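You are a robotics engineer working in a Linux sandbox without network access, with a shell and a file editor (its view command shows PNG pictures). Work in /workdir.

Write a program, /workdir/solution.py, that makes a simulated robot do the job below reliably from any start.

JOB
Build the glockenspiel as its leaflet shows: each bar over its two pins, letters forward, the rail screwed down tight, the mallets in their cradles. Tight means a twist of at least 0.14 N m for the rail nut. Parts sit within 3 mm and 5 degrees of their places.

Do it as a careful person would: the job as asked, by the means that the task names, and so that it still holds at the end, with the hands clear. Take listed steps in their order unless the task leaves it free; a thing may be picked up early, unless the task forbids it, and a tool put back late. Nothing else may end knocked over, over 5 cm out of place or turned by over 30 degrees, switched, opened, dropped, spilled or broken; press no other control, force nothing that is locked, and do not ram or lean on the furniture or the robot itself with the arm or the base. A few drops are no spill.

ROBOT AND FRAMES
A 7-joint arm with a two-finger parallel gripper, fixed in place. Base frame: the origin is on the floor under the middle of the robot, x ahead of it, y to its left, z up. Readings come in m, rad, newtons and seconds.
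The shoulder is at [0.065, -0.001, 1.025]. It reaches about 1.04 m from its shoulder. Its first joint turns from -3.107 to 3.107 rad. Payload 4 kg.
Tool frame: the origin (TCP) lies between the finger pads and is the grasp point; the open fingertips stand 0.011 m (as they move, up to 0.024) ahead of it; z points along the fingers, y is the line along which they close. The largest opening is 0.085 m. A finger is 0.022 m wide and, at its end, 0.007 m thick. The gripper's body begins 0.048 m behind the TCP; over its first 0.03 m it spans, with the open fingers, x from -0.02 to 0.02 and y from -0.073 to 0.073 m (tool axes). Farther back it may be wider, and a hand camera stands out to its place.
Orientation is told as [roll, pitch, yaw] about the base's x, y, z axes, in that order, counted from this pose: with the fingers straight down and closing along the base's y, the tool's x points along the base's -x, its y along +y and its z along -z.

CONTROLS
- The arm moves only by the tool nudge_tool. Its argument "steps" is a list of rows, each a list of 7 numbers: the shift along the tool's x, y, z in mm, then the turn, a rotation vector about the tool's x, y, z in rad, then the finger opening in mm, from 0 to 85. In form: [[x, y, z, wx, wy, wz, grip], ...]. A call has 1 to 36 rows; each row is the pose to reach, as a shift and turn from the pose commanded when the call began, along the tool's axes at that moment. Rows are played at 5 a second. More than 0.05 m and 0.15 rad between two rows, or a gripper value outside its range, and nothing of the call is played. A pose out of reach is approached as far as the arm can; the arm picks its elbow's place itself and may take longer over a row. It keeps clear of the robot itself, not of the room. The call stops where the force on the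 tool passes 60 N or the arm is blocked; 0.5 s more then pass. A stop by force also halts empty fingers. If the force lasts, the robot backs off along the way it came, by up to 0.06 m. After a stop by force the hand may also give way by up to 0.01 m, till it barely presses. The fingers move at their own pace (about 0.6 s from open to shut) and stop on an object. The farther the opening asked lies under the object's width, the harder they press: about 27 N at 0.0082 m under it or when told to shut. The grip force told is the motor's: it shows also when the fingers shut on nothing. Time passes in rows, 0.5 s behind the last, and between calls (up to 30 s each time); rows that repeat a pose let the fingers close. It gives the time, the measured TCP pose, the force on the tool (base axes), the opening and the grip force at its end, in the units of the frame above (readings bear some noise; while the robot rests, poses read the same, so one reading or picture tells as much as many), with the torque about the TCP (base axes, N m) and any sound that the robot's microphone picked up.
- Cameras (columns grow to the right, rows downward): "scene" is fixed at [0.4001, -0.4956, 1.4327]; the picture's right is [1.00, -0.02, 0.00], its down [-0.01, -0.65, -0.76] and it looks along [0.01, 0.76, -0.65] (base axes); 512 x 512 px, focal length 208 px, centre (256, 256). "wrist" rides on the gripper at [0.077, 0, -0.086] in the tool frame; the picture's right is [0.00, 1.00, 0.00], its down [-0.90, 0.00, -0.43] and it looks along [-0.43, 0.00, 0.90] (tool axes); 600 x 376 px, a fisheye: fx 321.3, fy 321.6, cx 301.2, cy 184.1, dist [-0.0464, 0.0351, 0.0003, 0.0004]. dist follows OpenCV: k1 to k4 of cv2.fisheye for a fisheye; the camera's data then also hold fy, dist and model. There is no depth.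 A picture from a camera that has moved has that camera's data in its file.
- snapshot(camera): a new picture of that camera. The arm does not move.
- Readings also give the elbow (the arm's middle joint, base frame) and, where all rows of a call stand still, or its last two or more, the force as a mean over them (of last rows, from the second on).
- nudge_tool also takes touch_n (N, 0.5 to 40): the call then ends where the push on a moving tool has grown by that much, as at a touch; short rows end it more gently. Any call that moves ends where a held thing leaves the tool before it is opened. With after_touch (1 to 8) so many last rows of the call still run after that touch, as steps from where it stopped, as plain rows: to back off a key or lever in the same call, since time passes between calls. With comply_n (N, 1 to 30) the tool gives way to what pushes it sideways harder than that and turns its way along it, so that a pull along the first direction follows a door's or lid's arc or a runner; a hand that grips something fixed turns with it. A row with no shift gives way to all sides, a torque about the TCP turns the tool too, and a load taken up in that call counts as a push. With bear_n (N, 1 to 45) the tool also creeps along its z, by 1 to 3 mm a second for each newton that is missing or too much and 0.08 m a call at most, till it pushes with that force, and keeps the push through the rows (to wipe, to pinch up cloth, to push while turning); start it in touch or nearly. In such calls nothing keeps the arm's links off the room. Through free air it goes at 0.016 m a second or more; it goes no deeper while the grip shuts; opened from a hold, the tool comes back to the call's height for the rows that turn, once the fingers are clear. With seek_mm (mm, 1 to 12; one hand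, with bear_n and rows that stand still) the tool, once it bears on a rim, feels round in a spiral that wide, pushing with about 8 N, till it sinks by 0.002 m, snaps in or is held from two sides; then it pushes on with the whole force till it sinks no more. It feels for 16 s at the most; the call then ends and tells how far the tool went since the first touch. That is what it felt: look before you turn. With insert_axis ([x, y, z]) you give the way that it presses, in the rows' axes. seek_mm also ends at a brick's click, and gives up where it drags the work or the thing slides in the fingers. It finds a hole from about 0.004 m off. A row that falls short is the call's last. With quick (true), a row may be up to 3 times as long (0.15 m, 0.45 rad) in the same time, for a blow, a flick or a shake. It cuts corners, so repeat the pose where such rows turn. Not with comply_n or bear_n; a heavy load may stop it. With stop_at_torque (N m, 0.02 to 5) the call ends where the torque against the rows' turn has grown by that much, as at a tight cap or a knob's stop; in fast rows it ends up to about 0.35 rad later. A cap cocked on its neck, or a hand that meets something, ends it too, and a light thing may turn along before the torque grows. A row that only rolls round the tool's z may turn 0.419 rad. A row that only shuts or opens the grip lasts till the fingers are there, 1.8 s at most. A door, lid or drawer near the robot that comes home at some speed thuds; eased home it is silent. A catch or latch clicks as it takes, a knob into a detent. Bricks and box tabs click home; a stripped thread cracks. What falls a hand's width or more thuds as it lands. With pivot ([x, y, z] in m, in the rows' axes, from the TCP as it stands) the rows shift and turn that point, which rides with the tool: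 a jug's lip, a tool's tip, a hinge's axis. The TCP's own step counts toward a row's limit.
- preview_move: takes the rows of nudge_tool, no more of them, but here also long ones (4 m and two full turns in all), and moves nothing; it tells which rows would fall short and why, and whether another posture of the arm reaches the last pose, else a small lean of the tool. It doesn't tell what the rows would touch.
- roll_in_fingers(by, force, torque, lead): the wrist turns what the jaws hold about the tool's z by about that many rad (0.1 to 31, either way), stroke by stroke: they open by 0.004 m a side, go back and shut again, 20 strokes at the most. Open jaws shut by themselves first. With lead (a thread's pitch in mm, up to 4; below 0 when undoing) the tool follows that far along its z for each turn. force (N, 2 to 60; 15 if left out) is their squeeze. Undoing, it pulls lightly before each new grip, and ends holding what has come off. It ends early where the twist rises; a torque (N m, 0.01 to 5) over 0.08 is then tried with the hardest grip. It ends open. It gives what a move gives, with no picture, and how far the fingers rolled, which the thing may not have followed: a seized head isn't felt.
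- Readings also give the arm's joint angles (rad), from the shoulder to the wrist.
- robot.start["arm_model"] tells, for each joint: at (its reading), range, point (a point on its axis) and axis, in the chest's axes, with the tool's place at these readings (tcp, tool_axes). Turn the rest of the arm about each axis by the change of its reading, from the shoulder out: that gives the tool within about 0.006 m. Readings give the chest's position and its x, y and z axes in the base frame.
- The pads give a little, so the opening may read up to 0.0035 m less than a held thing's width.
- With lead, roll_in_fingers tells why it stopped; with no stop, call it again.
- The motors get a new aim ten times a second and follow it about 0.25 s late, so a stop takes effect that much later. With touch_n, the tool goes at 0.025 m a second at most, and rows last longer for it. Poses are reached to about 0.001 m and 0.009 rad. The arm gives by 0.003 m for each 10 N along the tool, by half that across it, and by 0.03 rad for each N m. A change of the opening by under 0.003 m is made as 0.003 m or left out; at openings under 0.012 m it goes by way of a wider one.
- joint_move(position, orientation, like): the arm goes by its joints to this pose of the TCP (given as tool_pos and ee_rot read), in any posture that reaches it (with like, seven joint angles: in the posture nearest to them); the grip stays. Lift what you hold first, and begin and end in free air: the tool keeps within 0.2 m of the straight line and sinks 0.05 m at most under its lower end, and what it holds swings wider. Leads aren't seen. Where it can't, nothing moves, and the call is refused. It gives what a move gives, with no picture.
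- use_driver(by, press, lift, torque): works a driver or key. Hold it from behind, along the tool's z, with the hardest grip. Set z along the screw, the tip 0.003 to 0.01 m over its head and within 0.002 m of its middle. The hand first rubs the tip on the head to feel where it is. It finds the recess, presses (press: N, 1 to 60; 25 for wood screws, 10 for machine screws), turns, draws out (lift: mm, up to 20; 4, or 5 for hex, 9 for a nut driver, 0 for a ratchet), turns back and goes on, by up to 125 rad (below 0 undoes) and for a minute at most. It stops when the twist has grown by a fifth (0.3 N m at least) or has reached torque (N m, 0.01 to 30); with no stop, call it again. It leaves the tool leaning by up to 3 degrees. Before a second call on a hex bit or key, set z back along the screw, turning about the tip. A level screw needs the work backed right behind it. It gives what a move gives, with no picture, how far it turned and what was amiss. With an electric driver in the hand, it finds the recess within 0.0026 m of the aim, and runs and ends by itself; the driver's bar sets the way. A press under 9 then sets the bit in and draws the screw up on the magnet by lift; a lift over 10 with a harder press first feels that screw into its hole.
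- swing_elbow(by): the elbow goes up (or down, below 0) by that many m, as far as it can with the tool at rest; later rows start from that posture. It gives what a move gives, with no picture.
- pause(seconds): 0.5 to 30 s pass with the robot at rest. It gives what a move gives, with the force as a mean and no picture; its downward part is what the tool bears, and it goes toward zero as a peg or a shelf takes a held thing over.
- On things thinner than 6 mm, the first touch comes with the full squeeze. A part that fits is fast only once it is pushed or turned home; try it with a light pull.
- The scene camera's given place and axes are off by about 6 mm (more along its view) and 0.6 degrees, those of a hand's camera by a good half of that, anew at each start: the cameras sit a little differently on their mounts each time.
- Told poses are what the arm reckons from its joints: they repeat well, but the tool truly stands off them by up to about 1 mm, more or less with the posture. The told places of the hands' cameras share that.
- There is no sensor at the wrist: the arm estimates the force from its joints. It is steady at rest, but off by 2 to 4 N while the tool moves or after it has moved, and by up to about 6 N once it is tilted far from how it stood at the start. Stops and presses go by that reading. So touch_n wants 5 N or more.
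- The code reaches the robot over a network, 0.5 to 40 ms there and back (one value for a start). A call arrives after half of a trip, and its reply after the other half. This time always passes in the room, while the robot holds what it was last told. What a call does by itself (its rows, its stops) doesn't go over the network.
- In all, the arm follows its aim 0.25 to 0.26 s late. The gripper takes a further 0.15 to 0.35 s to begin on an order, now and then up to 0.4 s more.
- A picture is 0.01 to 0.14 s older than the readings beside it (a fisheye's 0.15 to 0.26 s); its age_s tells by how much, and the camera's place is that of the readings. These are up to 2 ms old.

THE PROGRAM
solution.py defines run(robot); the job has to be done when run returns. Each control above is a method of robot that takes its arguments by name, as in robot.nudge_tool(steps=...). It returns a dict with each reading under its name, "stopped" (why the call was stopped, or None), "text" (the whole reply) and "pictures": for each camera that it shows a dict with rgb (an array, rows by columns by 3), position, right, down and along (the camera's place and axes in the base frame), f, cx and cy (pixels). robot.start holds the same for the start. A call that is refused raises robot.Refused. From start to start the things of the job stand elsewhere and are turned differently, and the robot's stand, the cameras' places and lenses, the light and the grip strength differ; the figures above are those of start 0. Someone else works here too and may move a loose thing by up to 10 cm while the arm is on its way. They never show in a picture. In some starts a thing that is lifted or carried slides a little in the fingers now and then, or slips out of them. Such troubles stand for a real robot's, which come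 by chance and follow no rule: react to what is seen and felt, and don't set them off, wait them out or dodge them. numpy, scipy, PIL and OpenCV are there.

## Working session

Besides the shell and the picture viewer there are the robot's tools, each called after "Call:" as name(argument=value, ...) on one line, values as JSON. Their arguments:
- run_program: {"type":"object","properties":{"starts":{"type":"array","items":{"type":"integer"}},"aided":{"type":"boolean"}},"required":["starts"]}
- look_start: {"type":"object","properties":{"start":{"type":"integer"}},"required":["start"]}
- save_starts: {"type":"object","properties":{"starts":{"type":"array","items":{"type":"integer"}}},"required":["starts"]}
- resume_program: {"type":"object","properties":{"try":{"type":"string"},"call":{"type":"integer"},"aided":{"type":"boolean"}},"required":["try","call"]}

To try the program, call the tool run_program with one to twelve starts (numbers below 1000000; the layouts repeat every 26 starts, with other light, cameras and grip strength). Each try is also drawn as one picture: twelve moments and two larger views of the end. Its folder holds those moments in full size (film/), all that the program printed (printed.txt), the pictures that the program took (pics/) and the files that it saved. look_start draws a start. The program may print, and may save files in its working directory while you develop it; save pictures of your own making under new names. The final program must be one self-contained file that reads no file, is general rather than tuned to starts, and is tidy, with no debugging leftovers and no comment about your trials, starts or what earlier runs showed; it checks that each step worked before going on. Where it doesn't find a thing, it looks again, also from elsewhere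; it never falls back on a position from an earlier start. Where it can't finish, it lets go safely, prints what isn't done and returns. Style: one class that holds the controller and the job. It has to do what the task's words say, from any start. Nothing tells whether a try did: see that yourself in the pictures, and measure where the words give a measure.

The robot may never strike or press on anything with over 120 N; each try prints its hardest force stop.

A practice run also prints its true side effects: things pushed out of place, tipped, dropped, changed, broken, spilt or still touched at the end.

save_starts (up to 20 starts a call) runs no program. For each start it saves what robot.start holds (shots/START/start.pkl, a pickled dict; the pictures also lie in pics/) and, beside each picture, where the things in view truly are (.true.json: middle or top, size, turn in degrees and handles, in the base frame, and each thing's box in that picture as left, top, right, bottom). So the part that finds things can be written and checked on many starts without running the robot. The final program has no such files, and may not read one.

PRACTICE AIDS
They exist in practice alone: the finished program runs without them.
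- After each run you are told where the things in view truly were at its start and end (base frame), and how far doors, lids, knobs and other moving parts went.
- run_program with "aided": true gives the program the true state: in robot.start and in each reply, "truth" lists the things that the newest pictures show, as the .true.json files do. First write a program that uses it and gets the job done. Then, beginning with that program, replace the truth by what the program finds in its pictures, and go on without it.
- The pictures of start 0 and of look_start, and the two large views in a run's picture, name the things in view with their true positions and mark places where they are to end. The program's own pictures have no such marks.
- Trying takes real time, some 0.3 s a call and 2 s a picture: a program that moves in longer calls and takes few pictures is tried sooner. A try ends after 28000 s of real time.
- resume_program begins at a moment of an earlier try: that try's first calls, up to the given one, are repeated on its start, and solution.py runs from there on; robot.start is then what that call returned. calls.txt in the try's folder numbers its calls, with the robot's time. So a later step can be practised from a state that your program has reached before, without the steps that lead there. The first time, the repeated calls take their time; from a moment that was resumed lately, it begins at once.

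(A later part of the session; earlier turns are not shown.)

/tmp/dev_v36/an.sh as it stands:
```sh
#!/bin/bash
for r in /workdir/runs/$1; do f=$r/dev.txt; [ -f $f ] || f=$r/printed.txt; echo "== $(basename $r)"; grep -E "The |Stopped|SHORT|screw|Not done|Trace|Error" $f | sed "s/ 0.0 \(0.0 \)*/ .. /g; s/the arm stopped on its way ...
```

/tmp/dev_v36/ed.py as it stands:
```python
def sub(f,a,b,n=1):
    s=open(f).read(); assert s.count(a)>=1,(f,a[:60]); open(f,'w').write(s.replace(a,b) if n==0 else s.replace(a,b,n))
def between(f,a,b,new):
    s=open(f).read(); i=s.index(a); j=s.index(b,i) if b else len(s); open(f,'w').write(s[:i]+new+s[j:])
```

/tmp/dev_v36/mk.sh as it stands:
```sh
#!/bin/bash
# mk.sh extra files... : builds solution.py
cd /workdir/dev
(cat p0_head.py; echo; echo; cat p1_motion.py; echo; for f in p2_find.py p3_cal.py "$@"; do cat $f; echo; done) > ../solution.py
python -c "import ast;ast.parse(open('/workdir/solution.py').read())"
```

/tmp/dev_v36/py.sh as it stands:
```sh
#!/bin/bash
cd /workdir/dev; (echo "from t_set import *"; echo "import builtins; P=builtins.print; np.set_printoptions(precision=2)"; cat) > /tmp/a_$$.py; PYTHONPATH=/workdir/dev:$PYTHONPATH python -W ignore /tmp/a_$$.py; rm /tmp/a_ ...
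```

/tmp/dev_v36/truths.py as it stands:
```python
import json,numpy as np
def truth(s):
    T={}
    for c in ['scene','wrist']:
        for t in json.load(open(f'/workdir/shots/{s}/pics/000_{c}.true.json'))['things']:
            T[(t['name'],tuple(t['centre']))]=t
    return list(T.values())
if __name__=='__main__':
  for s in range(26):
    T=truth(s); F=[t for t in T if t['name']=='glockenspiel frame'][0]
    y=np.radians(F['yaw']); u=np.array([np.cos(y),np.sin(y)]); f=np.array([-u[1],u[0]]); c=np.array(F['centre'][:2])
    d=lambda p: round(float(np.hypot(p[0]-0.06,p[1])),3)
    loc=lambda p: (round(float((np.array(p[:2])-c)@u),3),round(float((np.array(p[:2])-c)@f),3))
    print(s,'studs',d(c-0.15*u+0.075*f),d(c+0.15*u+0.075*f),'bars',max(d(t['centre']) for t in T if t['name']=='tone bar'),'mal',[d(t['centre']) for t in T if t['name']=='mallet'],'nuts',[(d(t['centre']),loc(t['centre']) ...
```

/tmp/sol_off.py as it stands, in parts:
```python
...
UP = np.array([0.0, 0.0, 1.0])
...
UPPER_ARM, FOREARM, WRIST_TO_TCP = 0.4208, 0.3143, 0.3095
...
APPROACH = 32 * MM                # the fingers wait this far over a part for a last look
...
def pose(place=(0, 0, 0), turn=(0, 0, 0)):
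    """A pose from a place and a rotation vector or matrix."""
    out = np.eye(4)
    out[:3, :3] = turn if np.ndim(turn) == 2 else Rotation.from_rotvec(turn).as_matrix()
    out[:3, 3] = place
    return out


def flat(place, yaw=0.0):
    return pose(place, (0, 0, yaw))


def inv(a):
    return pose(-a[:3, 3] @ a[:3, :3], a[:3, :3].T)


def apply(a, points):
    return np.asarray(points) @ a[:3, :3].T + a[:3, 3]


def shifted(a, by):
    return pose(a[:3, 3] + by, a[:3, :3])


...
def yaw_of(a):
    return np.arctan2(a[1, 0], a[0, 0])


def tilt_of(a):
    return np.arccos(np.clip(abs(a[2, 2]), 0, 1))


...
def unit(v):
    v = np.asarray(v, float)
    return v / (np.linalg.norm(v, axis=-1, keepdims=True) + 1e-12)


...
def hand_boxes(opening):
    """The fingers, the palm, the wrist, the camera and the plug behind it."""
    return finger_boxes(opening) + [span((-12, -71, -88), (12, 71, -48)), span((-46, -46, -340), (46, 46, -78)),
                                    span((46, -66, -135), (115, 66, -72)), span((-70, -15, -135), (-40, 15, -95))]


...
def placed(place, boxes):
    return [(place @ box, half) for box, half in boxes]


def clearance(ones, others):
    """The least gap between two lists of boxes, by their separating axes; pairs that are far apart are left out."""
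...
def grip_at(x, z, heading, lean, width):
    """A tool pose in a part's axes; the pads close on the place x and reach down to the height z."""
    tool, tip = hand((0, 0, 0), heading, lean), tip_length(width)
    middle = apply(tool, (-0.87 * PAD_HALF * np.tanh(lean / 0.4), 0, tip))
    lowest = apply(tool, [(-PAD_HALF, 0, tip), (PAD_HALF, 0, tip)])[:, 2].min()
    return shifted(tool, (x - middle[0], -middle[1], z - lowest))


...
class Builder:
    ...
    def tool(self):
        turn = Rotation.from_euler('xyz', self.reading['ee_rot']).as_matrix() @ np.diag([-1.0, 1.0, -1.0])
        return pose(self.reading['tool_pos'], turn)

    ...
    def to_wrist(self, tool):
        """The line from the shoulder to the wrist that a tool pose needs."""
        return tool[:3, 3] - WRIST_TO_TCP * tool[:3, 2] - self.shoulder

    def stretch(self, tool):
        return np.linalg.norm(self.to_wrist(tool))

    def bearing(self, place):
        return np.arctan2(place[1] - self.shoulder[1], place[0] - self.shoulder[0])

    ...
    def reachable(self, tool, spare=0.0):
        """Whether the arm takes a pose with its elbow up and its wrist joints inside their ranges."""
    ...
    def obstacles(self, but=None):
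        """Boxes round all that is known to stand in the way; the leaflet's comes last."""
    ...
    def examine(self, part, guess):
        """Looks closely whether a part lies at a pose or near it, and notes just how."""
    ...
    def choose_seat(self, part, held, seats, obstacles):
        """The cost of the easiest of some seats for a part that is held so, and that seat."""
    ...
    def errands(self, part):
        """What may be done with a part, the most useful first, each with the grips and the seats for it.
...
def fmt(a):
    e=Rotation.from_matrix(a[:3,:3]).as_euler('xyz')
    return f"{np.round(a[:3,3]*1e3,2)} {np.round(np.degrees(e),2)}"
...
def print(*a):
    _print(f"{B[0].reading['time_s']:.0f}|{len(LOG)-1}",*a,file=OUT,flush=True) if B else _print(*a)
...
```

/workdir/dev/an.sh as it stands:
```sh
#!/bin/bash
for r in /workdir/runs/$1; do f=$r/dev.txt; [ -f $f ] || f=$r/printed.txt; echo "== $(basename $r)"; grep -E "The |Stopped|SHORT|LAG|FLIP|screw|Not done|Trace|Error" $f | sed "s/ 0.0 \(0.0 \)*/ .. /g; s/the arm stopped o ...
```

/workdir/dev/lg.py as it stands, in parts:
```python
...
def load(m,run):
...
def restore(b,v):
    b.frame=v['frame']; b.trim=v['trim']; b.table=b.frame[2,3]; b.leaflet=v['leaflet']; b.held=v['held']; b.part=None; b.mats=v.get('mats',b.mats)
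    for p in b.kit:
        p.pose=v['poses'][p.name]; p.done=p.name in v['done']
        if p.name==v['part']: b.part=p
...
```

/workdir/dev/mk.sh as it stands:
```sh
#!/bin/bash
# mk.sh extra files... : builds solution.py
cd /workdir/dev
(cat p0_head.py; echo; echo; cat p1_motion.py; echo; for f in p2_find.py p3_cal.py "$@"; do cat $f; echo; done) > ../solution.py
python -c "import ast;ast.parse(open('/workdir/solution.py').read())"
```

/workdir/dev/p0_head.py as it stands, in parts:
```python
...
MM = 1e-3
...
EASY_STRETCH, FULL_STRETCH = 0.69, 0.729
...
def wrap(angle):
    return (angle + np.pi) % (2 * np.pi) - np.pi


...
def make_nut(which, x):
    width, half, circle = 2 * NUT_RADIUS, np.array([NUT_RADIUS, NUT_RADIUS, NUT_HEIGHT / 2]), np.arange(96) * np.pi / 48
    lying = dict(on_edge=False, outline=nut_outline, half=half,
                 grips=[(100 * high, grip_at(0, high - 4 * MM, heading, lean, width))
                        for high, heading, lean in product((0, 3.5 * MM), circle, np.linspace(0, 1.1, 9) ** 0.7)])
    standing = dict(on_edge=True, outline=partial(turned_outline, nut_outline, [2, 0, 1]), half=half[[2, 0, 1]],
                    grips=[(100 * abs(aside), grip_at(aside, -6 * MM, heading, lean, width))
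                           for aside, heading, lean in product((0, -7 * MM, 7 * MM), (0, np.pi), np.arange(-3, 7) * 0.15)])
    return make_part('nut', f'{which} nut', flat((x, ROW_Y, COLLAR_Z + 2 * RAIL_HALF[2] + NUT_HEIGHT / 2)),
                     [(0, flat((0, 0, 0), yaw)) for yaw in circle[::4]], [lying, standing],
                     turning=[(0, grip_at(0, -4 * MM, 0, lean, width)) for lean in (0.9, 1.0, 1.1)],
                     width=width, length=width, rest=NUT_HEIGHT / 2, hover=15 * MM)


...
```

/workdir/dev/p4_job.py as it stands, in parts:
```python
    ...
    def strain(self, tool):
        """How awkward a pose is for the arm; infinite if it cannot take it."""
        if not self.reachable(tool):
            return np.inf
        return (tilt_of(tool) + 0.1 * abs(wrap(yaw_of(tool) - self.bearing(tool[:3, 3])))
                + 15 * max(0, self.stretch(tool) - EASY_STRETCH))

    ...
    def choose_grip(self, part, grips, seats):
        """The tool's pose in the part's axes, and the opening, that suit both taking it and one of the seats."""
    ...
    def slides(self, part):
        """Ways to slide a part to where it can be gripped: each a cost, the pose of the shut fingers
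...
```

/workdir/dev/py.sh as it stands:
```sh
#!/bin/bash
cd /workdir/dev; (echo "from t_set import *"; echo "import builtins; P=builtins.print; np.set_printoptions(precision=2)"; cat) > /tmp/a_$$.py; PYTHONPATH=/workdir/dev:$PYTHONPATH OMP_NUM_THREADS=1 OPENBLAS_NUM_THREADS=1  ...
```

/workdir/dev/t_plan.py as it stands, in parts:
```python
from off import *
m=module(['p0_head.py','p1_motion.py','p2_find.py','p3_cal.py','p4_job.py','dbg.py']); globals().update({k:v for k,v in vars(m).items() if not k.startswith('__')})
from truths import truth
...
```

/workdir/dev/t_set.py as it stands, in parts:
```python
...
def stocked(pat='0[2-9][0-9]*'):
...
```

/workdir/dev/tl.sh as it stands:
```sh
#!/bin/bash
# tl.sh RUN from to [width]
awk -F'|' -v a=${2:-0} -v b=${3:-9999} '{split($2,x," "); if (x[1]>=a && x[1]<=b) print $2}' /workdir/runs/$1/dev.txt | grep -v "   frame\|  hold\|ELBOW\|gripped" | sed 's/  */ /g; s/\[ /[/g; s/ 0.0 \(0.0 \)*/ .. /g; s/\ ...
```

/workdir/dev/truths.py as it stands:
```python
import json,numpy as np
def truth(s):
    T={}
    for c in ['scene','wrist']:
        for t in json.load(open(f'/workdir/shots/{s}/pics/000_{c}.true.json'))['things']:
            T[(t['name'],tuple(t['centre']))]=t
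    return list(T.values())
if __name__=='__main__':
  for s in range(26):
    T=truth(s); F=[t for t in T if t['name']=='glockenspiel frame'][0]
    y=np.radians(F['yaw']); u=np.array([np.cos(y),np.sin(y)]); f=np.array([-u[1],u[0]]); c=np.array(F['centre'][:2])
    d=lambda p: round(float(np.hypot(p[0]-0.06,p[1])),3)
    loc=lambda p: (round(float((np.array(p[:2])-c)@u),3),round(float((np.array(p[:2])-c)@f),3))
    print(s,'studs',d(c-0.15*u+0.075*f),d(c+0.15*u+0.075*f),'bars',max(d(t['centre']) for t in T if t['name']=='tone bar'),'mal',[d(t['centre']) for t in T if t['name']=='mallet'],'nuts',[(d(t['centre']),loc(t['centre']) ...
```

```bash
cd /workdir/dev; for r in ../runs/0[3-5]*_start{0,26,52,25,51}; do [ -f $r/dev.txt ] && grep -H "right nut seen" $r/dev.txt | head -1 | cut -c9-190; done; python - <<'E'
from truths import truth
import numpy as np
for s in (0,25):
    T=truth(s); f=[t for t in T if 'frame' in t['name']][0]; a=np.radians(f['yaw']); R=np.array([[np.cos(a),np.sin(a)],[-np.sin(a),np.cos(a)]])
    for t in T:
        if 'nut' in t['name'] or 'leaf' in t['name']: print(s,t['name'],t['centre'],np.round(R@(np.array(t['centre'][:2])-f['centre'][:2])*1e3),t['yaw']-f['yaw'])
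E
```

```text
036_start0/dev.txt:632|78 right nut seen put [326.68 269.05   6.  ] [-0.    0.   45.19] 0.38 tool [323.98 254.52  56.9 ] [179.48 -55.58  83.21] 0.035
041_start52/dev.txt:786|104 right nut seen put [353.58 255.78   6.  ] [ 0.   -0.   42.05] 0.96 tool [350.71 240.76  57.03] [-179.48  -55.81   79.09] 0.035
032_start25/dev.txt:918|130 right nut seen [276.46 193.45   6.  ] [-0.   -0.   46.78] 1.0 tool [275.91 184.98  60.  ] [-179.83  -37.64   84.29] 0.035
0 rail nut [0.323, 0.537, 0.736] [-338.  -10.] 1.0
25 rail nut [0.312, 0.615, 0.736] [-354.  -10.] 68.0
25 rail nut [0.89, 0.294, 0.731] [275. 194.] 136.0
```

```bash
cd /workdir/dev; ./py.sh <<'E'
m.print=lambda *a:None
for run,b,L in stocked('041_start52'):
    for q in b.kit[:10]: q.done=True
    p=b.kit[10]; O=b.obstacles(p)
    P(p.pose[:3,3], np.linalg.norm((p.pose[:3,3]-b.shoulder)[:2]), b.bearing(p.pose[:3,3]), yaw_of(b.frame))
    R=[]
    for c,g in p.grips:
        t=p.pose@g; t2=shifted(t,APPROACH*UP)
        if b.stretch(t)<0.75:
            bx=placed(t,hand_boxes(0.035))
            R.append((round(tilt_of(t),2),round(yaw_of(t),2),c,round(b.stretch(t),3),b.reachable(t),b.reachable(t2),round(clearance(bx,O[:-1])*1e3,1),round(clearance(bx,O[-1:])*1e3,1), round(b.choose_seat(p,inv(g),p.seats,O)[0],1)))
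    R=[r for r in R if r[4] and r[5]]
    for r in R[::max(1,len(R)//25)]: P(*r)
E
```

```text
[0.99 0.26 0.73] 0.968076437999727 0.276664809938789 -0.7904055089405446
0.87 0.13 0 0.726 True True 5.6 -44.5 1.0
0.87 0.2 0 0.723 True True 5.6 -36.4 1.0
0.87 0.26 0 0.722 True True 5.6 -28.2 1.0
0.87 0.33 0 0.722 True True 5.6 -20.6 1.0
0.87 0.39 0 0.724 True True 5.6 -17.3 1.0
0.87 0.46 0 0.727 True True 5.6 -13.5 1.0
0.87 0.13 0.35000000000000003 0.725 True True 9.1 -43.7 1.0
0.87 0.2 0.35000000000000003 0.723 True True 9.1 -35.6 1.0
0.87 0.26 0.35000000000000003 0.722 True True 9.1 -27.5 1.0
0.87 0.33 0.35000000000000003 0.722 True True 9.1 -20.6 1.0
0.87 0.39 0.35000000000000003 0.724 True True 9.1 -17.3 1.0
0.87 0.46 0.35000000000000003 0.727 True True 9.1 -13.5 1.0
```

```bash
cd /workdir/dev; ./tl.sh 036_start0 76 84 200 | head; ./py.sh <<'E'
m.print=lambda *a:None
def hs(b,tool):
    stretch, ahead = b.stretch(tool), unit(b.to_wrist(tool))
    side = unit(np.cross(UP, ahead))
    bend = np.arccos(min(1, (FOREARM ** 2 + stretch ** 2 - UPPER_ARM ** 2) / (2 * FOREARM * stretch)))
    hinge = np.cross(np.cos(bend) * ahead + np.sin(bend) * np.cross(side, ahead), tool[:3, 2])
    return round(stretch,3), round(hinge@side,2), round(np.linalg.norm(hinge),2), round(np.arccos(-unit(hinge)@tool[:3,1]),2)
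for run,b,L in stocked('041_start52'):
    for q in b.kit[:10]: q.done=True
    p=b.kit[10]; O=b.obstacles(p)
    for lean in (0.87,0.92,0.974,1.07):
      for h in (0.45,0.55,0.65,0.75):
        t=flat(p.pose[:3,3])@grip_at(0,-0.004,h,lean,0.022); t2=shifted(t,APPROACH*UP)
        bx=placed(t,hand_boxes(0.035))
        P(lean,h,*hs(b,t),'|',*hs(b,t2),round(clearance(bx,O[:-1])*1e3,1),round(clearance(bx,O[-1:])*1e3,1))
E
```

```text
77 right nut examined [325 269 6. ] [0 0. 45] [0.96]
78 right nut seen put [326 269 6. ] [0 0. 45] 0.38 tool [323 254 56 ] [179 -55 83] 0.035
78 The right nut: it is not where it was.
81 right nut examined [325 269 6. ] [0 0. 45] [0.96]
82 right nut seen put [327 268 6. ] [0 0. 45] 0.55 tool [324 255 56 ] [-179 -55 82] 0.035
84 sink -0.4 [-0.28 -0.22 6.53] [-0.1 0.09 0.01] 
0.87 0.45 0.728 0.43 0.46 0.5 | 0.725 0.44 0.48 0.49 5.6 -13.9
0.87 0.55 0.735 0.56 0.62 0.61 | 0.733 0.53 0.59 0.64 5.6 -7.5
0.87 0.65 0.745 0.58 0.68 0.77 | 0.743 0.61 0.71 0.74 5.6 -0.2
0.87 0.75 0.759 0.58 0.73 0.92 | 0.756 0.61 0.76 0.88 5.6 7.9
0.92 0.45 0.719 0.29 0.34 0.69 | 0.716 0.31 0.36 0.66 5.5 -15.0
0.92 0.55 0.726 0.36 0.46 0.85 | 0.723 0.37 0.47 0.83 5.5 -8.3
0.92 0.65 0.737 0.52 0.65 0.83 | 0.734 0.51 0.64 0.85 5.5 -0.6
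0.92 0.75 0.751 0.53 0.71 0.98 | 0.748 0.56 0.73 0.94 5.5 7.8
0.974 0.45 0.71 0.16 0.25 1.01 | 0.706 0.18 0.27 0.94 5.5 -16.2
0.974 0.55 0.718 0.23 0.38 1.11 | 0.714 0.24 0.39 1.07 5.5 -9.1
0.974 0.65 0.73 0.34 0.53 1.09 | 0.726 0.34 0.53 1.09 5.5 -1.1
0.974 0.75 0.744 0.47 0.68 1.06 | 0.741 0.5 0.7 1.01 5.5 7.7
1.07 0.45 0.698 -0.04 0.22 1.89 | 0.693 -0.02 0.21 1.8 5.4 -17.9
1.07 0.55 0.707 0.03 0.33 1.68 | 0.701 0.04 0.33 1.63 5.4 -10.3
1.07 0.65 0.719 0.13 0.46 1.53 | 0.714 0.13 0.46 1.51 5.4 -1.8
1.07 0.75 0.735 0.32 0.62 1.27 | 0.73 0.28 0.6 1.35 5.4 7.6
```

```bash
cd /workdir/dev; python - <<'E'
from ed import *
sub('p4_job.py','''        if not self.reachable(tool):
            return np.inf
        return (tilt_of(tool) + 0.1 * abs(wrap(yaw_of(tool) - self.bearing(tool[:3, 3])))
                + 15 * max(0, self.stretch(tool) - EASY_STRETCH))''','''        if not self.reachable(tool, 2 * MM):
            return np.inf
        return (tilt_of(tool) + 0.1 * abs(wrap(yaw_of(tool) - self.bearing(tool[:3, 3])))
                + 15 * max(0, self.stretch(tool) - EASY_STRETCH) + 1.5 * (not self.reachable(tool)))''')
sub('p0_head.py','np.linspace(0, 1.1, 9) ** 0.7','np.linspace(0, 1.1, 12) ** 0.7')
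E
cat > /tmp/map.txt <<'E'
m.print=lambda *a:None
import time
for run,b,L in stocked(os.environ['R']):
    for q in b.kit[:10]: q.done=True
    p=b.kit[10]; t0=time.time(); P(run, np.round((inv(b.frame)@b.leaflet)[:3,3]*1e3))
    for y in (340,310,280,250,220,190,160,130):
        row=''
        for x in range(240,440,25):
            p.pose=b.frame@flat((x*MM,y*MM,0.006))
            w=b.choose_grip(p,p.grips,p.seats)
            if w: row+=f' {tilt_of(p.pose@w[0]):.2f}'+' *'[not b.reachable(p.pose@w[0])]
            else: row+=' slide' if any(w[0]<np.inf for w in b.slides(p)) else f' r{np.linalg.norm((p.pose[:3,3]-b.shoulder)[:2])*1e3:4.0f}'
        P(y,row)
    P(time.time()-t0)
E
R=041_start52 timeout 550 ./py.sh < /tmp/map.txt
```

```text
041_start52 [ 35. 127.   0.]
340  r 993 r1003 r1013 r1024 r1035 r1047 r1060 r1072
310  r 965 r 975 r 986 r 997 r1009 r1021 r1034 r1047
280  r 938 r 948 r 959 r 971 0.93  1.00* r1008 r1021
250  r 910 r 921 r 932 1.07* 0.86  0.86  0.93  1.00*
220  r 883 r 894 1.00  0.93  0.86  0.78  0.86  0.93 
190  r 856 1.00  1.00  0.86  0.78  0.78  0.78  0.86 
160  r 830 0.62  0.78  0.62  0.62  0.70  0.70  0.78 
130  0.78  0.93  0.53  0.53  0.53  0.53  0.62  0.70 
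97.10698533058167
```

```bash
cd /workdir/dev; (R='041_start[14][29]*' timeout 500 ./py.sh < t_stock.txt > /tmp/stock.txt 2>&1 &); timeout 500 ./py.sh <<'E'
import time
def exam(run,i,name):
    b,L=load(m,run); V=L[i-2:i+1]; restore(b,V[-1]); p=[q for q in b.kit if q.name==name][0]; g=p.pose
    b.close_views=lambda *a:V; t0=time.time()
    ok=b.examine(p,g); P(run,i,name,ok,p.on_edge,p.face_down,round(time.time()-t0))
    T=[(t['name'],np.round(apply(inv(b.frame),t['centre'])*1e3)) for t in V[-1]['truth'] or [] if 'centre' in t and p.kind in t['name'] and np.linalg.norm(np.array(t['centre'])-g[:3,3])<0.06]; P('   ',T)
    if ok:
        dry(b)
        for errand,grips,seats in b.errands(p):
            way=b.choose_grip(p,grips,seats)
            if way: P('   ',errand.__name__,fmt(inv(b.frame)@p.pose@way[0]),way[1]); break
        else: P('    none',[(round(float(w[0]),1),w[2]) for w in b.slides(p)])
exam('050_start38',39,'orange bar')
import subprocess
P(subprocess.run("grep examined ../runs/050_start53/dev.txt | grep rail | cut -c1-110| head -8; grep examined ../runs/050_start50/dev.txt | grep mallet | cut -c1-110 | head",shell=True,capture_output=True,text=True).stdout)
E
cat /tmp/stock.txt
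```

```text
orange bar examined [-312.41   67.93   17.5 ] [ -0.     0.   163.82] [0.67 0.45 0.41 0.94 0.97] EDGE
050_start38 39 orange bar True True True 2
    [('tone bar', array([-312.,   69.,   17.]))]
    roll_over [-312.41   67.93   41.87] [180.     0.   163.82] 0.018000000000000002
330|65 rail examined [ 1.23 44.72 39.94] [   1.63   -0.2  -179.92] [0.23 0.66 0.66]
346|68 rail examined [ 1.7  44.86 39.75] [  -0.82    0.06 -179.93] [0.79]
378|72 rail examined [75.26 42.33 39.68] [ -0.95   0.14 179.54] [0.96]
398|77 rail examined [75.5  42.45 40.11] [ -1.38   0.12 179.52] [0.96]
417|82 rail examined [74.99 42.41 40.36] [ -1.26   0.06 179.57] [0.96]
437|87 rail examined [74.76 42.43 40.07] [ -1.3    0.28 179.57] [0.96]
458|92 rail examined [75.91 42.32 38.8 ] [ -1.32   0.28 179.49] [0.96]
479|97 rail examined [76.02 42.52 38.95] [  1.15  -0.07 179.59] [0.96]
1906|232 rear mallet examined [ -0.06 -65.45  28.43] [-0.    1.28 -0.24] [0.93]
1932|239 front mallet examined [-295.31    7.31   19.  ] [-0.    0.    6.87] [0.81]
1965|244 front mallet examined [-163.16  -32.62   33.14] [ -0.   -12.34   3.42] [0.05 0.91 0.85]
1976|247 front mallet examined [-162.72  -32.39   31.39] [  0.   -12.57   3.35] [0.95]
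2014|253 front mallet examined [-163.32  -33.85   31.84] [  0.   -12.54   3.16] [0.95]
2052|259 front mallet examined [-163.13  -32.86   31.33] [  0.   -12.39   2.94] [0.95]
2090|265 front mallet examined [-163.69  -31.71   30.99] [ -0.   -12.52   2.81] [0.95]
2129|271 front mallet examined [-163.36  -32.32   30.71] [  0.   -12.7    2.47] [0.94]
2168|277 front mallet examined [-162.83  -31.77   32.17] [  0.   -12.42   2.01] [0.95]
2207|283 front mallet examined [-163.22  -31.89   30.63] [  0.   -13.13   1.97] [0.93]
```

```bash
cd /workdir/dev; cat /tmp/stock.txt; grep -n "right nut" ../runs/050_start50/dev.txt | head -3 | cut -c1-60; ./tl.sh 050_start50 170 228 150 | grep -v examined | cut -c1-150 | tail -42
```

```text
041_start19 10 125 None min (np.float64(0.84), 'blue bar') 
241:1426|204 right nut examined [ 233.63 -213.54    6.  ] [ 
242:1432|205 right nut seen put [ 234.13 -213.53    6.  ] [ 
244:1444|205 The right nut: the arm stopped on its way: TEST
172 slides [(0.5, False, [21, 0.0]), (0.5, False, [-21, -0.0]), (0.7, False, [0.0, -21]), (1.5, True, [-21, -0.0]), (1.5, True, [0.0, -21]), (1.5, Tru
172 The rail: there was no room for the fingers.
177 rail seen put [-11 22 40] [-2.36 -0.1 -178] 1.0 tool [-89 19 98] [177 -8.71 -178] 0.031000000000000003
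179 rail t 1001 tool [-78 63 82] [171 -7.68 -179] F [0.4, -0.7, 1.8] T [0.17, 0.1, -0.01] w 0.018 34 []
179 sink 0.1 [-0.35 -0.34 0.37] [-0.1 -0.13 0.03] 
182 sits rail 3 [-0.14 -0.19 -0.29] [-0.3 0.02 0.04] 0.85
186 left nut seen put [-30 -163 6. ] [0. 0 47] 1.0 tool [-30 -164 60] [180 -14 107] 0.035
186 The left nut: TEST DROP.
193 left nut seen put [-187 9.63 6. ] [0. 0. 47] 0.97 tool [-186 9.18 60] [-179 -14 155] 0.035
195 sink -0.4 [0.13 0.11 6.59] [-0.02 0.09 0.16] 
198 sits left nut 3 [0.1 0.16 6.73] [0.04 0.37 0. ] 0.83
198 screw 1.5 6.7 .. 0.8 0.0S 1.2 0.0S
201 sits left nut 3 [0.12 0 -0.24] [-0.08 0.23 0 ] 0.89
205 right nut seen put [234 -213 6. ] [0. 0. 46] 1.0 tool [233 -214 60] [-179 -14 76] 0.035
205 The right nut: TEST DROP.
212 right nut seen put [155 13 18 ] [0. 0 46] 1.0 tool [153 12 72] [-179 -23 24] 0.035
214 sink -1.2 [0.38 -0.41 5.8 ] [0.2 0.18 -0.28] 
217 sits right nut 3 [0.39 -0.04 6.4 ] [-1.39 -0.36 0. ] 0.79
217 The right nut: the stroke ended early: stopped in row 4: the held thing left the tool; the commanded pose is now the measured one.
221 sits right nut 3 [0.29 0.32 -1.18] [1.18 -2.99 -0.04] 0.76
221 LAG [0.0076 0.0116] [0.76 1.15 0.31 0.8 0.09 0.91 -0.94]
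221 SHORT [0.0089 0.0173] [0.76 1.15 0.31 0.8 0.09 0.91 -0.95] 0.681 []
221 The right nut: the stroke ended early: fell short.
225 sits right nut 3 [0.26 0.13 0.19] [0.18 -0.95 0 ] 0.88
225 screw 1.6 1.0 0.0S -1.6S -1.2S -1.2S
228 sits right nut 3 [0.27 -0.2 -0.65] [-1.28 -0.52 0. ] 0.82
```

```bash
cd /workdir/dev; cat /tmp/stock.txt; grep -n "   frame" ../runs/050_start50/dev.txt | awk -F'|' '{split($2,x," "); if (x[1]>=212 && x[1]<=228) print $0}' | cut -c1-120; grep -n "right nut" ../runs/050_start50/dev.txt | sed -n '7,14p' | cut -c1-60; awk '$0 ~ /^ *[0-9]+/' ../runs/050_start50/calls.txt | grep -n "" | sed -n '1p'; grep -E " 16[0-9][0-9]\.[0-9]* s|t=16[0-9][0-9]" ../runs/050_start50/calls.txt | head -3; tail -2 ../runs/050_start50/calls.txt
```

```text
041_start19 10 125 None min (np.float64(0.84), 'blue bar') 
041_start42 10 96 None min (np.float64(0.82), 'rail') 
253:1485|213    frame [-0.27  0.44  0.14] [ 0.    0.   -0.11] 0.99
255:1487|214    frame [ 0.3  -0.21 -0.15] [-0.    0.    0.07] 1.0
257:1499|217    frame [-0.43  0.1   0.4 ] [-0.01  0.06 -0.06] 0.95
260:1796|221    frame [0.17 0.66 0.52] [-0.05  0.1  -0.17] 0.82
265:1822|225    frame [-0.32  0.56  0.82] [-0.01  0.03 -0.02] 0.91
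269:1871|228    frame [-0.23 -0.5  -0.  ] [-0.02  0.05  0.  ] 0.92
258:1499|217    sits right nut 3 [ 0.39 -0.04  6.4 ] [-1.39 
259:1785|217 The right nut: the stroke ended early: stopped 
261:1796|221    sits right nut 3 [ 0.29  0.32 -1.18] [ 1.18 
264:1811|221 The right nut: the stroke ended early: fell sho
266:1822|225    sits right nut 3 [0.26 0.13 0.19] [ 0.18 -0.
270:1871|228    sits right nut 3 [ 0.27 -0.2  -0.65] [-1.28 
1:1 7.8 s joint_move
1009 1603.1 s nudge_tool
1010 1604.0 s nudge_tool
1011 1605.5 s nudge_tool
1551 2504.3 s nudge_tool
1552 2506.7 s nudge_tool
```

```bash
cd /workdir/dev; mkdir -p old/v51; cp p*.py dbg.py old/v51/; ./mk.sh p4_job.py dbg.py; cat /tmp/stock.txt
```

```text
041_start19 10 125 None min (np.float64(0.84), 'blue bar') 
041_start42 10 96 None min (np.float64(0.82), 'rail') 
```

Call:
run_program(starts=[78,54,55,56,57,58], aided=false)

```text
start 78: the program ran to its end; ended at 1097 s after 685 calls; force stops 0; side effects: none; picture: runs/051_start78/film.png
truly, at the start (base frame, m): glockenspiel frame middle [0.569, 0.305, 0.756], turned -45.0 degrees; tone bar middle [0.301, 0.427, 0.742], turned -46.0 degrees; tone bar middle [0.763, -0.037, 0.742], turned -41.0 degrees; tone bar middle [0.645, 0.065, 0.742], turned -41.0 degrees; tone bar middle [0.229, 0.502, 0.742], turned -46.0 degrees; tone bar middle [0.684, 0.031, 0.742], turned -41.0 degrees; tone bar middle [0.337, 0.389, 0.742], turned -46.0 degrees; tone bar middle [0.724, -0.003, 0.742], turned -41.0 degrees; tone bar middle [0.265, 0.464, 0.742], turned -46.0 degrees; keeper rail middle [0.43, 0.184, 0.729], turned -48.0 degrees; mallet middle [0.416, 0.568, 0.744], turned -46.0 degrees; mallet middle [0.825, 0.148, 0.744], turned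 -41.0 degrees; rail nut middle [0.323, 0.537, 0.736], turned -44.0 degrees; c six piano key middle [0.086, 0.676, 0.794], turned to -0.0 degrees (shut 0.0, open 3.0); parts rest middle [0.327, 0.487, 0.738], turned -46.0 degrees; b five piano key middle [0.064, 0.684, 0.794], turned to -0.0 degrees (shut 0.0, open 3.0)
truly, at the end (base frame, m): glockenspiel frame middle [0.569, 0.305, 0.756], turned -45.0 degrees; tone bar middle [0.512, 0.401, 0.759], turned -45.0 degrees; tone bar middle [0.535, 0.381, 0.759], turned -45.0 degrees; tone bar middle [0.558, 0.36, 0.759], turned -46.0 degrees; tone bar middle [0.581, 0.339, 0.759], turned -45.0 degrees; tone bar middle [0.604, 0.318, 0.759], turned -45.0 degrees; tone bar middle [0.627, 0.297, 0.759], turned -45.0 degrees; tone bar middle [0.65, 0.277, 0.759], turned -45.0 degrees; tone bar middle [0.672, 0.254, 0.759], turned -46.0 degrees; keeper rail middle [0.617, 0.352, 0.772], turned -46.0 degrees; mallet middle [0.507, 0.238, 0.751], turned -45.0 degrees; mallet middle [0.526, 0.256, 0.751], turned -45.0 degrees; rail nut middle [0.514, 0.457, 0.782], turned -116.0 degrees; rail nut middle [0.719, 0.249, 0.782], turned 134.0 degrees; glockenspiel leaflet middle [0.752, 0.436, 0.858], turned -45.0 degrees; parts rest middle [0.745, 0.061, 0.738], turned -41.0 degrees
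truly, parts that move: c six piano key turns from 0 (shut) to 3 (open) degrees: -0 at the start, -0 to -0 on the way, -0 at the end; b five piano key turns from 0 (shut) to 3 (open) degrees: -0 at the start, -0 to -0 on the way, -0 at the end; a sharp five piano key turns from 0 (shut) to 3 (open) degrees: -0 at the start, -0 to -0 on the way, -0 at the end
left []

start 54: the program ran to its end; ended at 1052 s after 653 calls; force stops 0; side effects: none; picture: runs/051_start54/film.png
truly, at the start (base frame, m): glockenspiel frame middle [0.464, 0.327, 0.756], turned -49.0 degrees; tone bar middle [0.189, 0.451, 0.742], turned -45.0 degrees; tone bar middle [0.647, -0.009, 0.742], turned -45.0 degrees; tone bar middle [0.536, 0.101, 0.742], turned -45.0 degrees; tone bar middle [0.116, 0.525, 0.742], turned -45.0 degrees; tone bar middle [0.573, 0.065, 0.742], turned -45.0 degrees; tone bar middle [0.226, 0.414, 0.742], turned -45.0 degrees; tone bar middle [0.61, 0.028, 0.742], turned -45.0 degrees; tone bar middle [0.153, 0.488, 0.742], turned -45.0 degrees; keeper rail middle [0.359, 0.207, 0.729], turned -46.0 degrees; mallet middle [0.302, 0.594, 0.744], turned -45.0 degrees; mallet middle [0.721, 0.172, 0.744], turned -45.0 degrees; rail nut middle [0.185, 0.585, 0.736], turned 146.0 degrees; rail nut middle [0.394, 0.114, 0.731], turned 77.0 degrees; parts rest middle [0.214, 0.512, 0.738], turned -45.0 degrees; c six piano key middle [-0.02, 0.711, 0.794], turned to -0.0 degrees (shut 0.0, open 3.0)
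truly, at the end (base frame, m): glockenspiel frame middle [0.464, 0.327, 0.756], turned -50.0 degrees; tone bar middle [0.414, 0.427, 0.759], turned -50.0 degrees; tone bar middle [0.436, 0.405, 0.759], turned -49.0 degrees; tone bar middle [0.457, 0.383, 0.759], turned -50.0 degrees; tone bar middle [0.479, 0.36, 0.759], turned -49.0 degrees; tone bar middle [0.5, 0.337, 0.759], turned -50.0 degrees; tone bar middle [0.521, 0.315, 0.759], turned -49.0 degrees; tone bar middle [0.542, 0.293, 0.759], turned -50.0 degrees; tone bar middle [0.563, 0.27, 0.759], turned -50.0 degrees; keeper rail middle [0.516, 0.371, 0.772], turned -50.0 degrees; mallet middle [0.397, 0.265, 0.751], turned -50.0 degrees; mallet middle [0.417, 0.282, 0.751], turned -50.0 degrees; rail nut middle [0.421, 0.482, 0.782], turned 102.0 degrees; rail nut middle [0.61, 0.26, 0.782], turned 54.0 degrees; parts rest middle [0.634, 0.089, 0.738], turned -45.0 degrees; parts rest middle [0.214, 0.512, 0.738], turned -45.0 degrees
truly, parts that move: c six piano key turns from 0 (shut) to 3 (open) degrees: -0 at the start, -0 to -0 on the way, -0 at the end
left []

start 55: the program ran to its end; ended at 1105 s after 714 calls; force stops 0; side effects: none; picture: runs/051_start55/film.png
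truly, at the start (base frame, m): glockenspiel frame middle [0.598, 0.407, 0.756], turned -50.0 degrees; tone bar middle [0.354, 0.538, 0.742], turned -44.0 degrees; tone bar middle [0.788, 0.057, 0.742], turned -42.0 degrees; tone bar middle [0.672, 0.161, 0.742], turned -42.0 degrees; tone bar middle [0.28, 0.611, 0.742], turned -44.0 degrees; tone bar middle [0.711, 0.126, 0.742], turned -42.0 degrees; tone bar middle [0.391, 0.502, 0.742], turned -44.0 degrees; tone bar middle [0.75, 0.091, 0.742], turned -42.0 degrees; tone bar middle [0.317, 0.574, 0.742], turned -44.0 degrees; keeper rail middle [0.479, 0.284, 0.729], turned -45.0 degrees; mallet middle [0.464, 0.683, 0.744], turned -44.0 degrees; mallet middle [0.854, 0.241, 0.744], turned -42.0 degrees; rail nut middle [0.366, 0.667, 0.736], turned 82.0 degrees; parts rest middle [0.377, 0.599, 0.738], turned -44.0 degrees
truly, at the end (base frame, m): glockenspiel frame middle [0.598, 0.408, 0.756], turned -51.0 degrees; tone bar middle [0.549, 0.509, 0.759], turned -51.0 degrees; tone bar middle [0.571, 0.486, 0.759], turned -51.0 degrees; tone bar middle [0.591, 0.463, 0.759], turned -50.0 degrees; tone bar middle [0.612, 0.44, 0.759], turned -50.0 degrees; tone bar middle [0.633, 0.418, 0.759], turned -51.0 degrees; tone bar middle [0.655, 0.395, 0.759], turned -50.0 degrees; tone bar middle [0.676, 0.372, 0.759], turned -50.0 degrees; tone bar middle [0.696, 0.349, 0.759], turned -50.0 degrees; keeper rail middle [0.65, 0.451, 0.772], turned -51.0 degrees; mallet middle [0.53, 0.347, 0.751], turned -51.0 degrees; mallet middle [0.55, 0.364, 0.751], turned -51.0 degrees; rail nut middle [0.557, 0.564, 0.782], turned 52.0 degrees; rail nut middle [0.743, 0.338, 0.782], turned -173.0 degrees; parts rest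 middle [0.378, 0.6, 0.738], turned -44.0 degrees; glockenspiel leaflet middle [0.791, 0.565, 0.858], turned -46.0 degrees
truly, parts that move: c six piano key turns from 0 (shut) to 3 (open) degrees: -0 at the start, -0 to -0 on the way, -0 at the end; a sharp five piano key turns from 0 (shut) to 3 (open) degrees: -0 at the start, -0 to -0 on the way, -0 at the end; a sharp four piano key turns from 0 (shut) to 3 (open) degrees: -0 at the start, -0 to -0 on the way, -0 at the end
left []

start 56: the program ran to its end; ended at 1223 s after 755 calls; force stops 0; side effects: none; picture: runs/051_start56/film.png
truly, at the start (base frame, m): glockenspiel frame middle [0.538, 0.326, 0.756], turned -40.0 degrees; tone bar middle [0.273, 0.468, 0.742], turned -46.0 degrees; tone bar middle [0.728, -0.032, 0.742], turned -47.0 degrees; tone bar middle [0.621, 0.082, 0.742], turned -47.0 degrees; tone bar middle [0.201, 0.543, 0.742], turned -46.0 degrees; tone bar middle [0.657, 0.044, 0.742], turned -47.0 degrees; tone bar middle [0.309, 0.431, 0.742], turned -46.0 degrees; tone bar middle [0.692, 0.006, 0.742], turned -47.0 degrees; tone bar middle [0.237, 0.506, 0.742], turned -46.0 degrees; keeper rail middle [0.388, 0.218, 0.729], turned -41.0 degrees; mallet middle [0.388, 0.609, 0.744], turned -46.0 degrees; mallet middle [0.809, 0.145, 0.744], turned -47.0 degrees; rail nut middle [0.311, 0.589, 0.736], turned 26.0 degrees; rail nut middle [0.533, 0.079, 0.731], turned -136.0 degrees; parts rest middle [0.298, 0.528, 0.738], turned -46.0 degrees; c six piano key middle [0.051, 0.711, 0.794], turned to -0.0 degrees (shut 0.0, open 3.0)
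truly, at the end (base frame, m): glockenspiel frame middle [0.537, 0.327, 0.756], turned -41.0 degrees; tone bar middle [0.472, 0.418, 0.759], turned -41.0 degrees; tone bar middle [0.498, 0.399, 0.759], turned -41.0 degrees; tone bar middle [0.523, 0.38, 0.759], turned -41.0 degrees; tone bar middle [0.547, 0.361, 0.759], turned -40.0 degrees; tone bar middle [0.571, 0.343, 0.759], turned -40.0 degrees; tone bar middle [0.597, 0.324, 0.759], turned -41.0 degrees; tone bar middle [0.62, 0.305, 0.759], turned -41.0 degrees; tone bar middle [0.644, 0.286, 0.759], turned -41.0 degrees; keeper rail middle [0.581, 0.378, 0.772], turned -41.0 degrees; mallet middle [0.481, 0.255, 0.751], turned -41.0 degrees; mallet middle [0.498, 0.274, 0.751], turned -41.0 degrees; rail nut middle [0.471, 0.473, 0.782], turned -16.0 degrees; rail nut middle [0.692, 0.283, 0.782], turned -151.0 degrees; parts rest middle [0.719, 0.066, 0.738], turned -47.0 degrees; glockenspiel leaflet middle [0.786, 0.433, 0.858], turned -48.0 degrees
truly, parts that move: c six piano key turns from 0 (shut) to 3 (open) degrees: -0 at the start, -0 to -0 on the way, -0 at the end; a sharp five piano key turns from 0 (shut) to 3 (open) degrees: -0 at the start, -0 to -0 on the way, -0 at the end; b five piano key turns from 0 (shut) to 3 (open) degrees: -0 at the start, -0 to -0 on the way, -0 at the end
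left []

start 57: the program ran to its end; ended at 685 s after 404 calls; force stops 0; side effects: none; picture: runs/051_start57/film.png
truly, at the start (base frame, m): glockenspiel frame middle [0.559, 0.364, 0.756], turned -45.0 degrees; tone bar middle [0.298, 0.502, 0.742], turned -47.0 degrees; tone bar middle [0.815, 0.044, 0.742], turned -46.0 degrees; tone bar middle [0.706, 0.156, 0.742], turned -46.0 degrees; tone bar middle [0.226, 0.578, 0.742], turned -47.0 degrees; tone bar middle [0.743, 0.119, 0.742], turned -46.0 degrees; tone bar middle [0.333, 0.464, 0.742], turned -47.0 degrees; tone bar middle [0.779, 0.082, 0.742], turned -46.0 degrees; tone bar middle [0.262, 0.54, 0.742], turned -47.0 degrees; keeper rail middle [0.427, 0.262, 0.729], turned 130.0 degrees; mallet middle [0.413, 0.642, 0.744], turned -47.0 degrees; mallet middle [0.893, 0.223, 0.744], turned -46.0 degrees; rail nut middle [0.315, 0.679, 0.736], turned 71.0 degrees; rail nut middle [0.772, 0.298, 0.731], turned 154.0 degrees
truly, at the end (base frame, m): glockenspiel frame middle [0.559, 0.364, 0.756], turned -45.0 degrees; tone bar middle [0.501, 0.459, 0.759], turned -45.0 degrees; tone bar middle [0.525, 0.439, 0.759], turned -45.0 degrees; tone bar middle [0.549, 0.418, 0.759], turned -45.0 degrees; tone bar middle [0.485, 0.538, 0.727], turned 130.0 degrees; tone bar middle [0.743, 0.119, 0.742], turned -46.0 degrees; tone bar middle [0.333, 0.464, 0.742], turned -47.0 degrees; tone bar middle [0.779, 0.082, 0.742], turned -46.0 degrees; tone bar middle [0.262, 0.54, 0.742], turned -47.0 degrees; keeper rail middle [0.427, 0.262, 0.729], turned 130.0 degrees; mallet middle [0.413, 0.642, 0.744], turned -47.0 degrees; mallet middle [0.893, 0.223, 0.744], turned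 -46.0 degrees; rail nut middle [0.315, 0.679, 0.736], turned 71.0 degrees; rail nut middle [0.772, 0.298, 0.731], turned 154.0 degrees; glockenspiel leaflet middle [0.749, 0.554, 0.858], turned -45.0 degrees; parts rest middle [0.323, 0.562, 0.738], turned -47.0 degrees
truly, parts that move: c six piano key turns from 0 (shut) to 3 (open) degrees: -0 at the start, -0 to -0 on the way, -0 at the end; b five piano key turns from 0 (shut) to 3 (open) degrees: -0 at the start, -0 to -0 on the way, -0 at the end
left ['green bar', 'teal bar', 'blue bar', 'purple bar', 'pink bar', 'rail', 'left nut', 'right nut', 'rear mallet', 'front mallet']

start 58: the program ran to its end; ended at 1048 s after 650 calls; force stops 0; side effects: none; picture: runs/051_start58/film.png
truly, at the start (base frame, m): glockenspiel frame middle [0.538, 0.343, 0.756], turned -47.0 degrees; tone bar middle [0.26, 0.459, 0.742], turned -46.0 degrees; tone bar middle [0.759, -0.005, 0.742], turned -39.0 degrees; tone bar middle [0.638, 0.092, 0.742], turned -39.0 degrees; tone bar middle [0.187, 0.534, 0.742], turned -46.0 degrees; tone bar middle [0.678, 0.06, 0.742], turned -39.0 degrees; tone bar middle [0.296, 0.422, 0.742], turned -46.0 degrees; tone bar middle [0.719, 0.027, 0.742], turned -39.0 degrees; tone bar middle [0.223, 0.496, 0.742], turned -46.0 degrees; keeper rail middle [0.416, 0.204, 0.729], turned 127.0 degrees; mallet middle [0.373, 0.601, 0.744], turned -46.0 degrees; mallet middle [0.814, 0.182, 0.744], turned -39.0 degrees; rail nut middle [0.726, 0.188, 0.736], turned -121.0 degrees; parts rest middle [0.284, 0.52, 0.738], turned -46.0 degrees; c six piano key middle [0.051, 0.711, 0.794], turned to -0.0 degrees (shut 0.0, open 3.0); b five piano key middle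 [0.029, 0.719, 0.794], turned to -0.0 degrees (shut 0.0, open 3.0)
truly, at the end (base frame, m): glockenspiel frame middle [0.538, 0.343, 0.756], turned -47.0 degrees; tone bar middle [0.484, 0.44, 0.759], turned -47.0 degrees; tone bar middle [0.507, 0.419, 0.759], turned -47.0 degrees; tone bar middle [0.529, 0.398, 0.759], turned -47.0 degrees; tone bar middle [0.551, 0.376, 0.759], turned -47.0 degrees; tone bar middle [0.574, 0.355, 0.759], turned -47.0 degrees; tone bar middle [0.596, 0.333, 0.759], turned -47.0 degrees; tone bar middle [0.619, 0.312, 0.759], turned -47.0 degrees; tone bar middle [0.641, 0.29, 0.759], turned -47.0 degrees; keeper rail middle [0.588, 0.389, 0.772], turned 133.0 degrees; mallet middle [0.474, 0.277, 0.751], turned -47.0 degrees; mallet middle [0.493, 0.295, 0.751], turned -47.0 degrees; rail nut middle [0.488, 0.496, 0.782], turned 38.0 degrees; rail nut middle [0.687, 0.282, 0.782], turned -150.0 degrees; parts rest middle [0.285, 0.52, 0.738], turned -46.0 degrees; glockenspiel leaflet middle [0.733, 0.502, 0.858], turned -44.0 degrees
truly, parts that move: c six piano key turns from 0 (shut) to 3 (open) degrees: -0 at the start, -0 to -0 on the way, -0 at the end; b five piano key turns from 0 (shut) to 3 (open) degrees: -0 at the start, -0 to -0 on the way, -0 at the end; a sharp five piano key turns from 0 (shut) to 3 (open) degrees: -0 at the start, -0 to -0 on the way, -0 at the end
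left []
```

```bash
cd /workdir/dev; ./an.sh '051_*' 130; ./tl.sh 051_start57 24 200 170 | head -50
```

```text
== 051_start54
613|66    screw 2.2 7.4 .. 0.0S 0.0S -1.0S -1.4S
954|78    screw 2.2 7.4 0.4 .. 0.0S 0.0S -0.3S -0.4S
1052|96 The glockenspiel is built.
== 051_start55
646|66    screw 1.6 6.6 .. 0.0S -0.5S 0.8S
1010|78    screw 1.6 6.9 .. 0.4S -1.7S -1.3S
1105|96 The glockenspiel is built.
== 051_start56
99|21 The orange bar: stopped in row 7: the held thing left the tool
172|35 The yellow bar: stopped in row 16: the held thing left the tool
222|46 The green bar: stopped in row 5: the held thing left the tool
245|50 The green bar: stopped in row 4: the held thing left the tool
760|95    screw 2.2 7.4 .. 0.3S 0.0S 0.0S -0.3S
786|102 The right nut: it is not where it was.
1128|114    screw 2.2 7.4 .. 0.0S .. 0.0S 0.0S -0.3S -0.9S
1223|132 The glockenspiel is built.
== 051_start57
119|25 The yellow bar: stopped in row 5: the held thing left the tool
164|33 The green bar: stopped in row 14: the held thing left the tool
209|39 The green bar: there was no room for the fingers.
235|44 The green bar: no clear way for the hand.
304|54 The green bar: stopped in row 5: the held thing left the tool
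331|59 The green bar: no clear way for the hand.
541|89 The green bar: stopped in row 5: the held thing left the tool
568|94 The green bar: no clear way for the hand.
682|109 Stopped: the green bar could not be fitted.
685|109 Not done: green bar, teal bar, blue bar, purple bar, pink bar, rail, left nut, right nut, rear mallet, front mallet.
== 051_start58
611|66    screw 2.2 7.4 .. 0.3S 0.0S 0.0S 1.5S
952|78    screw 2.2 7.0 .. 0.0S -0.3S 0.9S
1048|96 The glockenspiel is built.
== 051_start78
97|21 The orange bar: stopped in row 16: the held thing left the tool
650|76    screw 2.2 7.0 .. 1.6 1.3S 0.3S
1003|88    screw 2.2 7.0 .. 1.3 1.6 1.3S
1096|106 The glockenspiel is built.
24 sits orange bar 1 [0.59 -0.74 0.3 ] [0.13 -0.38 0.02] 0.98
25 yellow bar seen put [250 -43 17 ] [0. 0 88] 1.0 tool [250 -43 70] [179 -0.23 88] 0.038000000000000006
25 The yellow bar: stopped in row 5: the held thing left the tool; the commanded pose is now the measured one.
28 yellow bar examined [251 -42 17 ] [0. 0 89] [0.92] 
29 yellow bar seen put [251 -43 17 ] [0. 0 89] 1.0 tool [251 -43 71] [179 0. 89] 0.038000000000000006
31 sink -0.5 [0.21 -0.38 5.33] [-0.12 0.01 -0.1 ] 
32 sits yellow bar 1 [0.02 -0.61 -0.19] [0.01 -0.34 -0.02] 0.97
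33 green bar seen put [-386 -83 17 ] [0. 0 88] 0.96 tool [-387 -83 71] [180 -0.11 88 ] 0.038000000000000006
33 The green bar: stopped in row 14: the held thing left the tool; the commanded pose is now the measured one.
36 green bar examined [-178 -28 2.5 ] [0 0 85] [0.02 0.95 0.93] 
39 green bar examined [-178 -28 2.5 ] [0 0 85] [0.95] 
39 slides [(1.0, False, [8.0, 101])]
39 The green bar: there was no room for the fingers.
43 green bar examined [-174 69 2.5 ] [0 0 86] [0.94] 
44 green bar seen lay_down [-174 69 2.5 ] [0 0 86] 0.98 tool [-170 125 58] [179 -17 86] 0.038000000000000006
44 The green bar: no clear way for the hand.
48 green bar examined [-178 68 2.5 ] [0. 0 86] [0.94] 
49 green bar seen lay_down [-177 68 2.5 ] [0. 0 86] 0.99 tool [-175 124 58] [-180 -17 86] 0.038000000000000006
49 The green bar: no clear way for the hand.
53 green bar examined [-177 69 2.5 ] [0 0 86] [0.96] 
54 green bar seen lay_down [-178 68 2.5 ] [0 0 86] 0.99 tool [-174 124 58] [179 -17 86] 0.038000000000000006
54 The green bar: stopped in row 5: the held thing left the tool; the commanded pose is now the measured one.
58 green bar examined [-178 69 2.5 ] [0. 0 86] [0.94] 
59 green bar seen lay_down [-178 68 2.5 ] [0. 0 86] 0.98 tool [-174 124 58] [179 -17 86] 0.038000000000000006
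59 The green bar: no clear way for the hand.
63 green bar examined [-178 69 2.5 ] [0 0 86] [0.94] 
64 green bar seen lay_down [-178 69 2.5 ] [0 0. 86] 0.99 tool [-175 125 59] [-179 -17 86] 0.033
64 The green bar: no clear way for the hand.
68 green bar examined [-178 69 2.5 ] [0 0 86] [0.96] 
69 green bar seen lay_down [-177 68 2.5 ] [0 0 86] 0.99 tool [-174 124 58] [179 -17 86] 0.038000000000000006
69 The green bar: no clear way for the hand.
73 green bar examined [-178 69 2.5 ] [0 0 86] [0.96] 
74 green bar seen lay_down [-178 68 2.5 ] [0 0 86] 0.99 tool [-174 124 58] [180 -17 86] 0.038000000000000006
74 The green bar: no clear way for the hand.
78 green bar examined [-178 70 2.5 ] [0 0 85] [0.94] 
79 green bar seen lay_down [-178 70 2.51] [0 0 86] 0.99 tool [-175 126 58] [-179 -17 86 ] 0.038000000000000006
79 The green bar: no clear way for the hand.
83 green bar examined [-177 69 2.5 ] [0. 0 85] [0.96] 
84 green bar seen lay_down [-177 69 2.5 ] [0. 0 85] 0.99 tool [-173 125 59] [179 -17 85] 0.033
84 The green bar: no clear way for the hand.
88 green bar examined [-177 69 2.5 ] [0 0 85] [0.94] 
89 green bar seen lay_down [-177 69 2.5 ] [0 0 86] 0.97 tool [-173 125 58] [-179 -17 86] 0.033
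89 The green bar: stopped in row 5: the held thing left the tool; the commanded pose is now the measured one.
93 green bar examined [-177 70 2.5 ] [0. 0 85] [0.94] 
94 green bar seen lay_down [-177 70 2.5 ] [0. 0 86] 0.99 tool [-173 126 58] [179 -17 85] 0.033
94 The green bar: no clear way for the hand.
98 green bar examined [-176 71 2.5 ] [0. 0. 85] [0.95] 
99 green bar seen lay_down [-176 71 2.5 ] [0. 0. 85] 0.99 tool [-171 127 58] [179 -17 85] 0.033
99 The green bar: no clear way for the hand.
103 green bar examined [-176 71 2.5 ] [0. 0 85] [0.94] 
```

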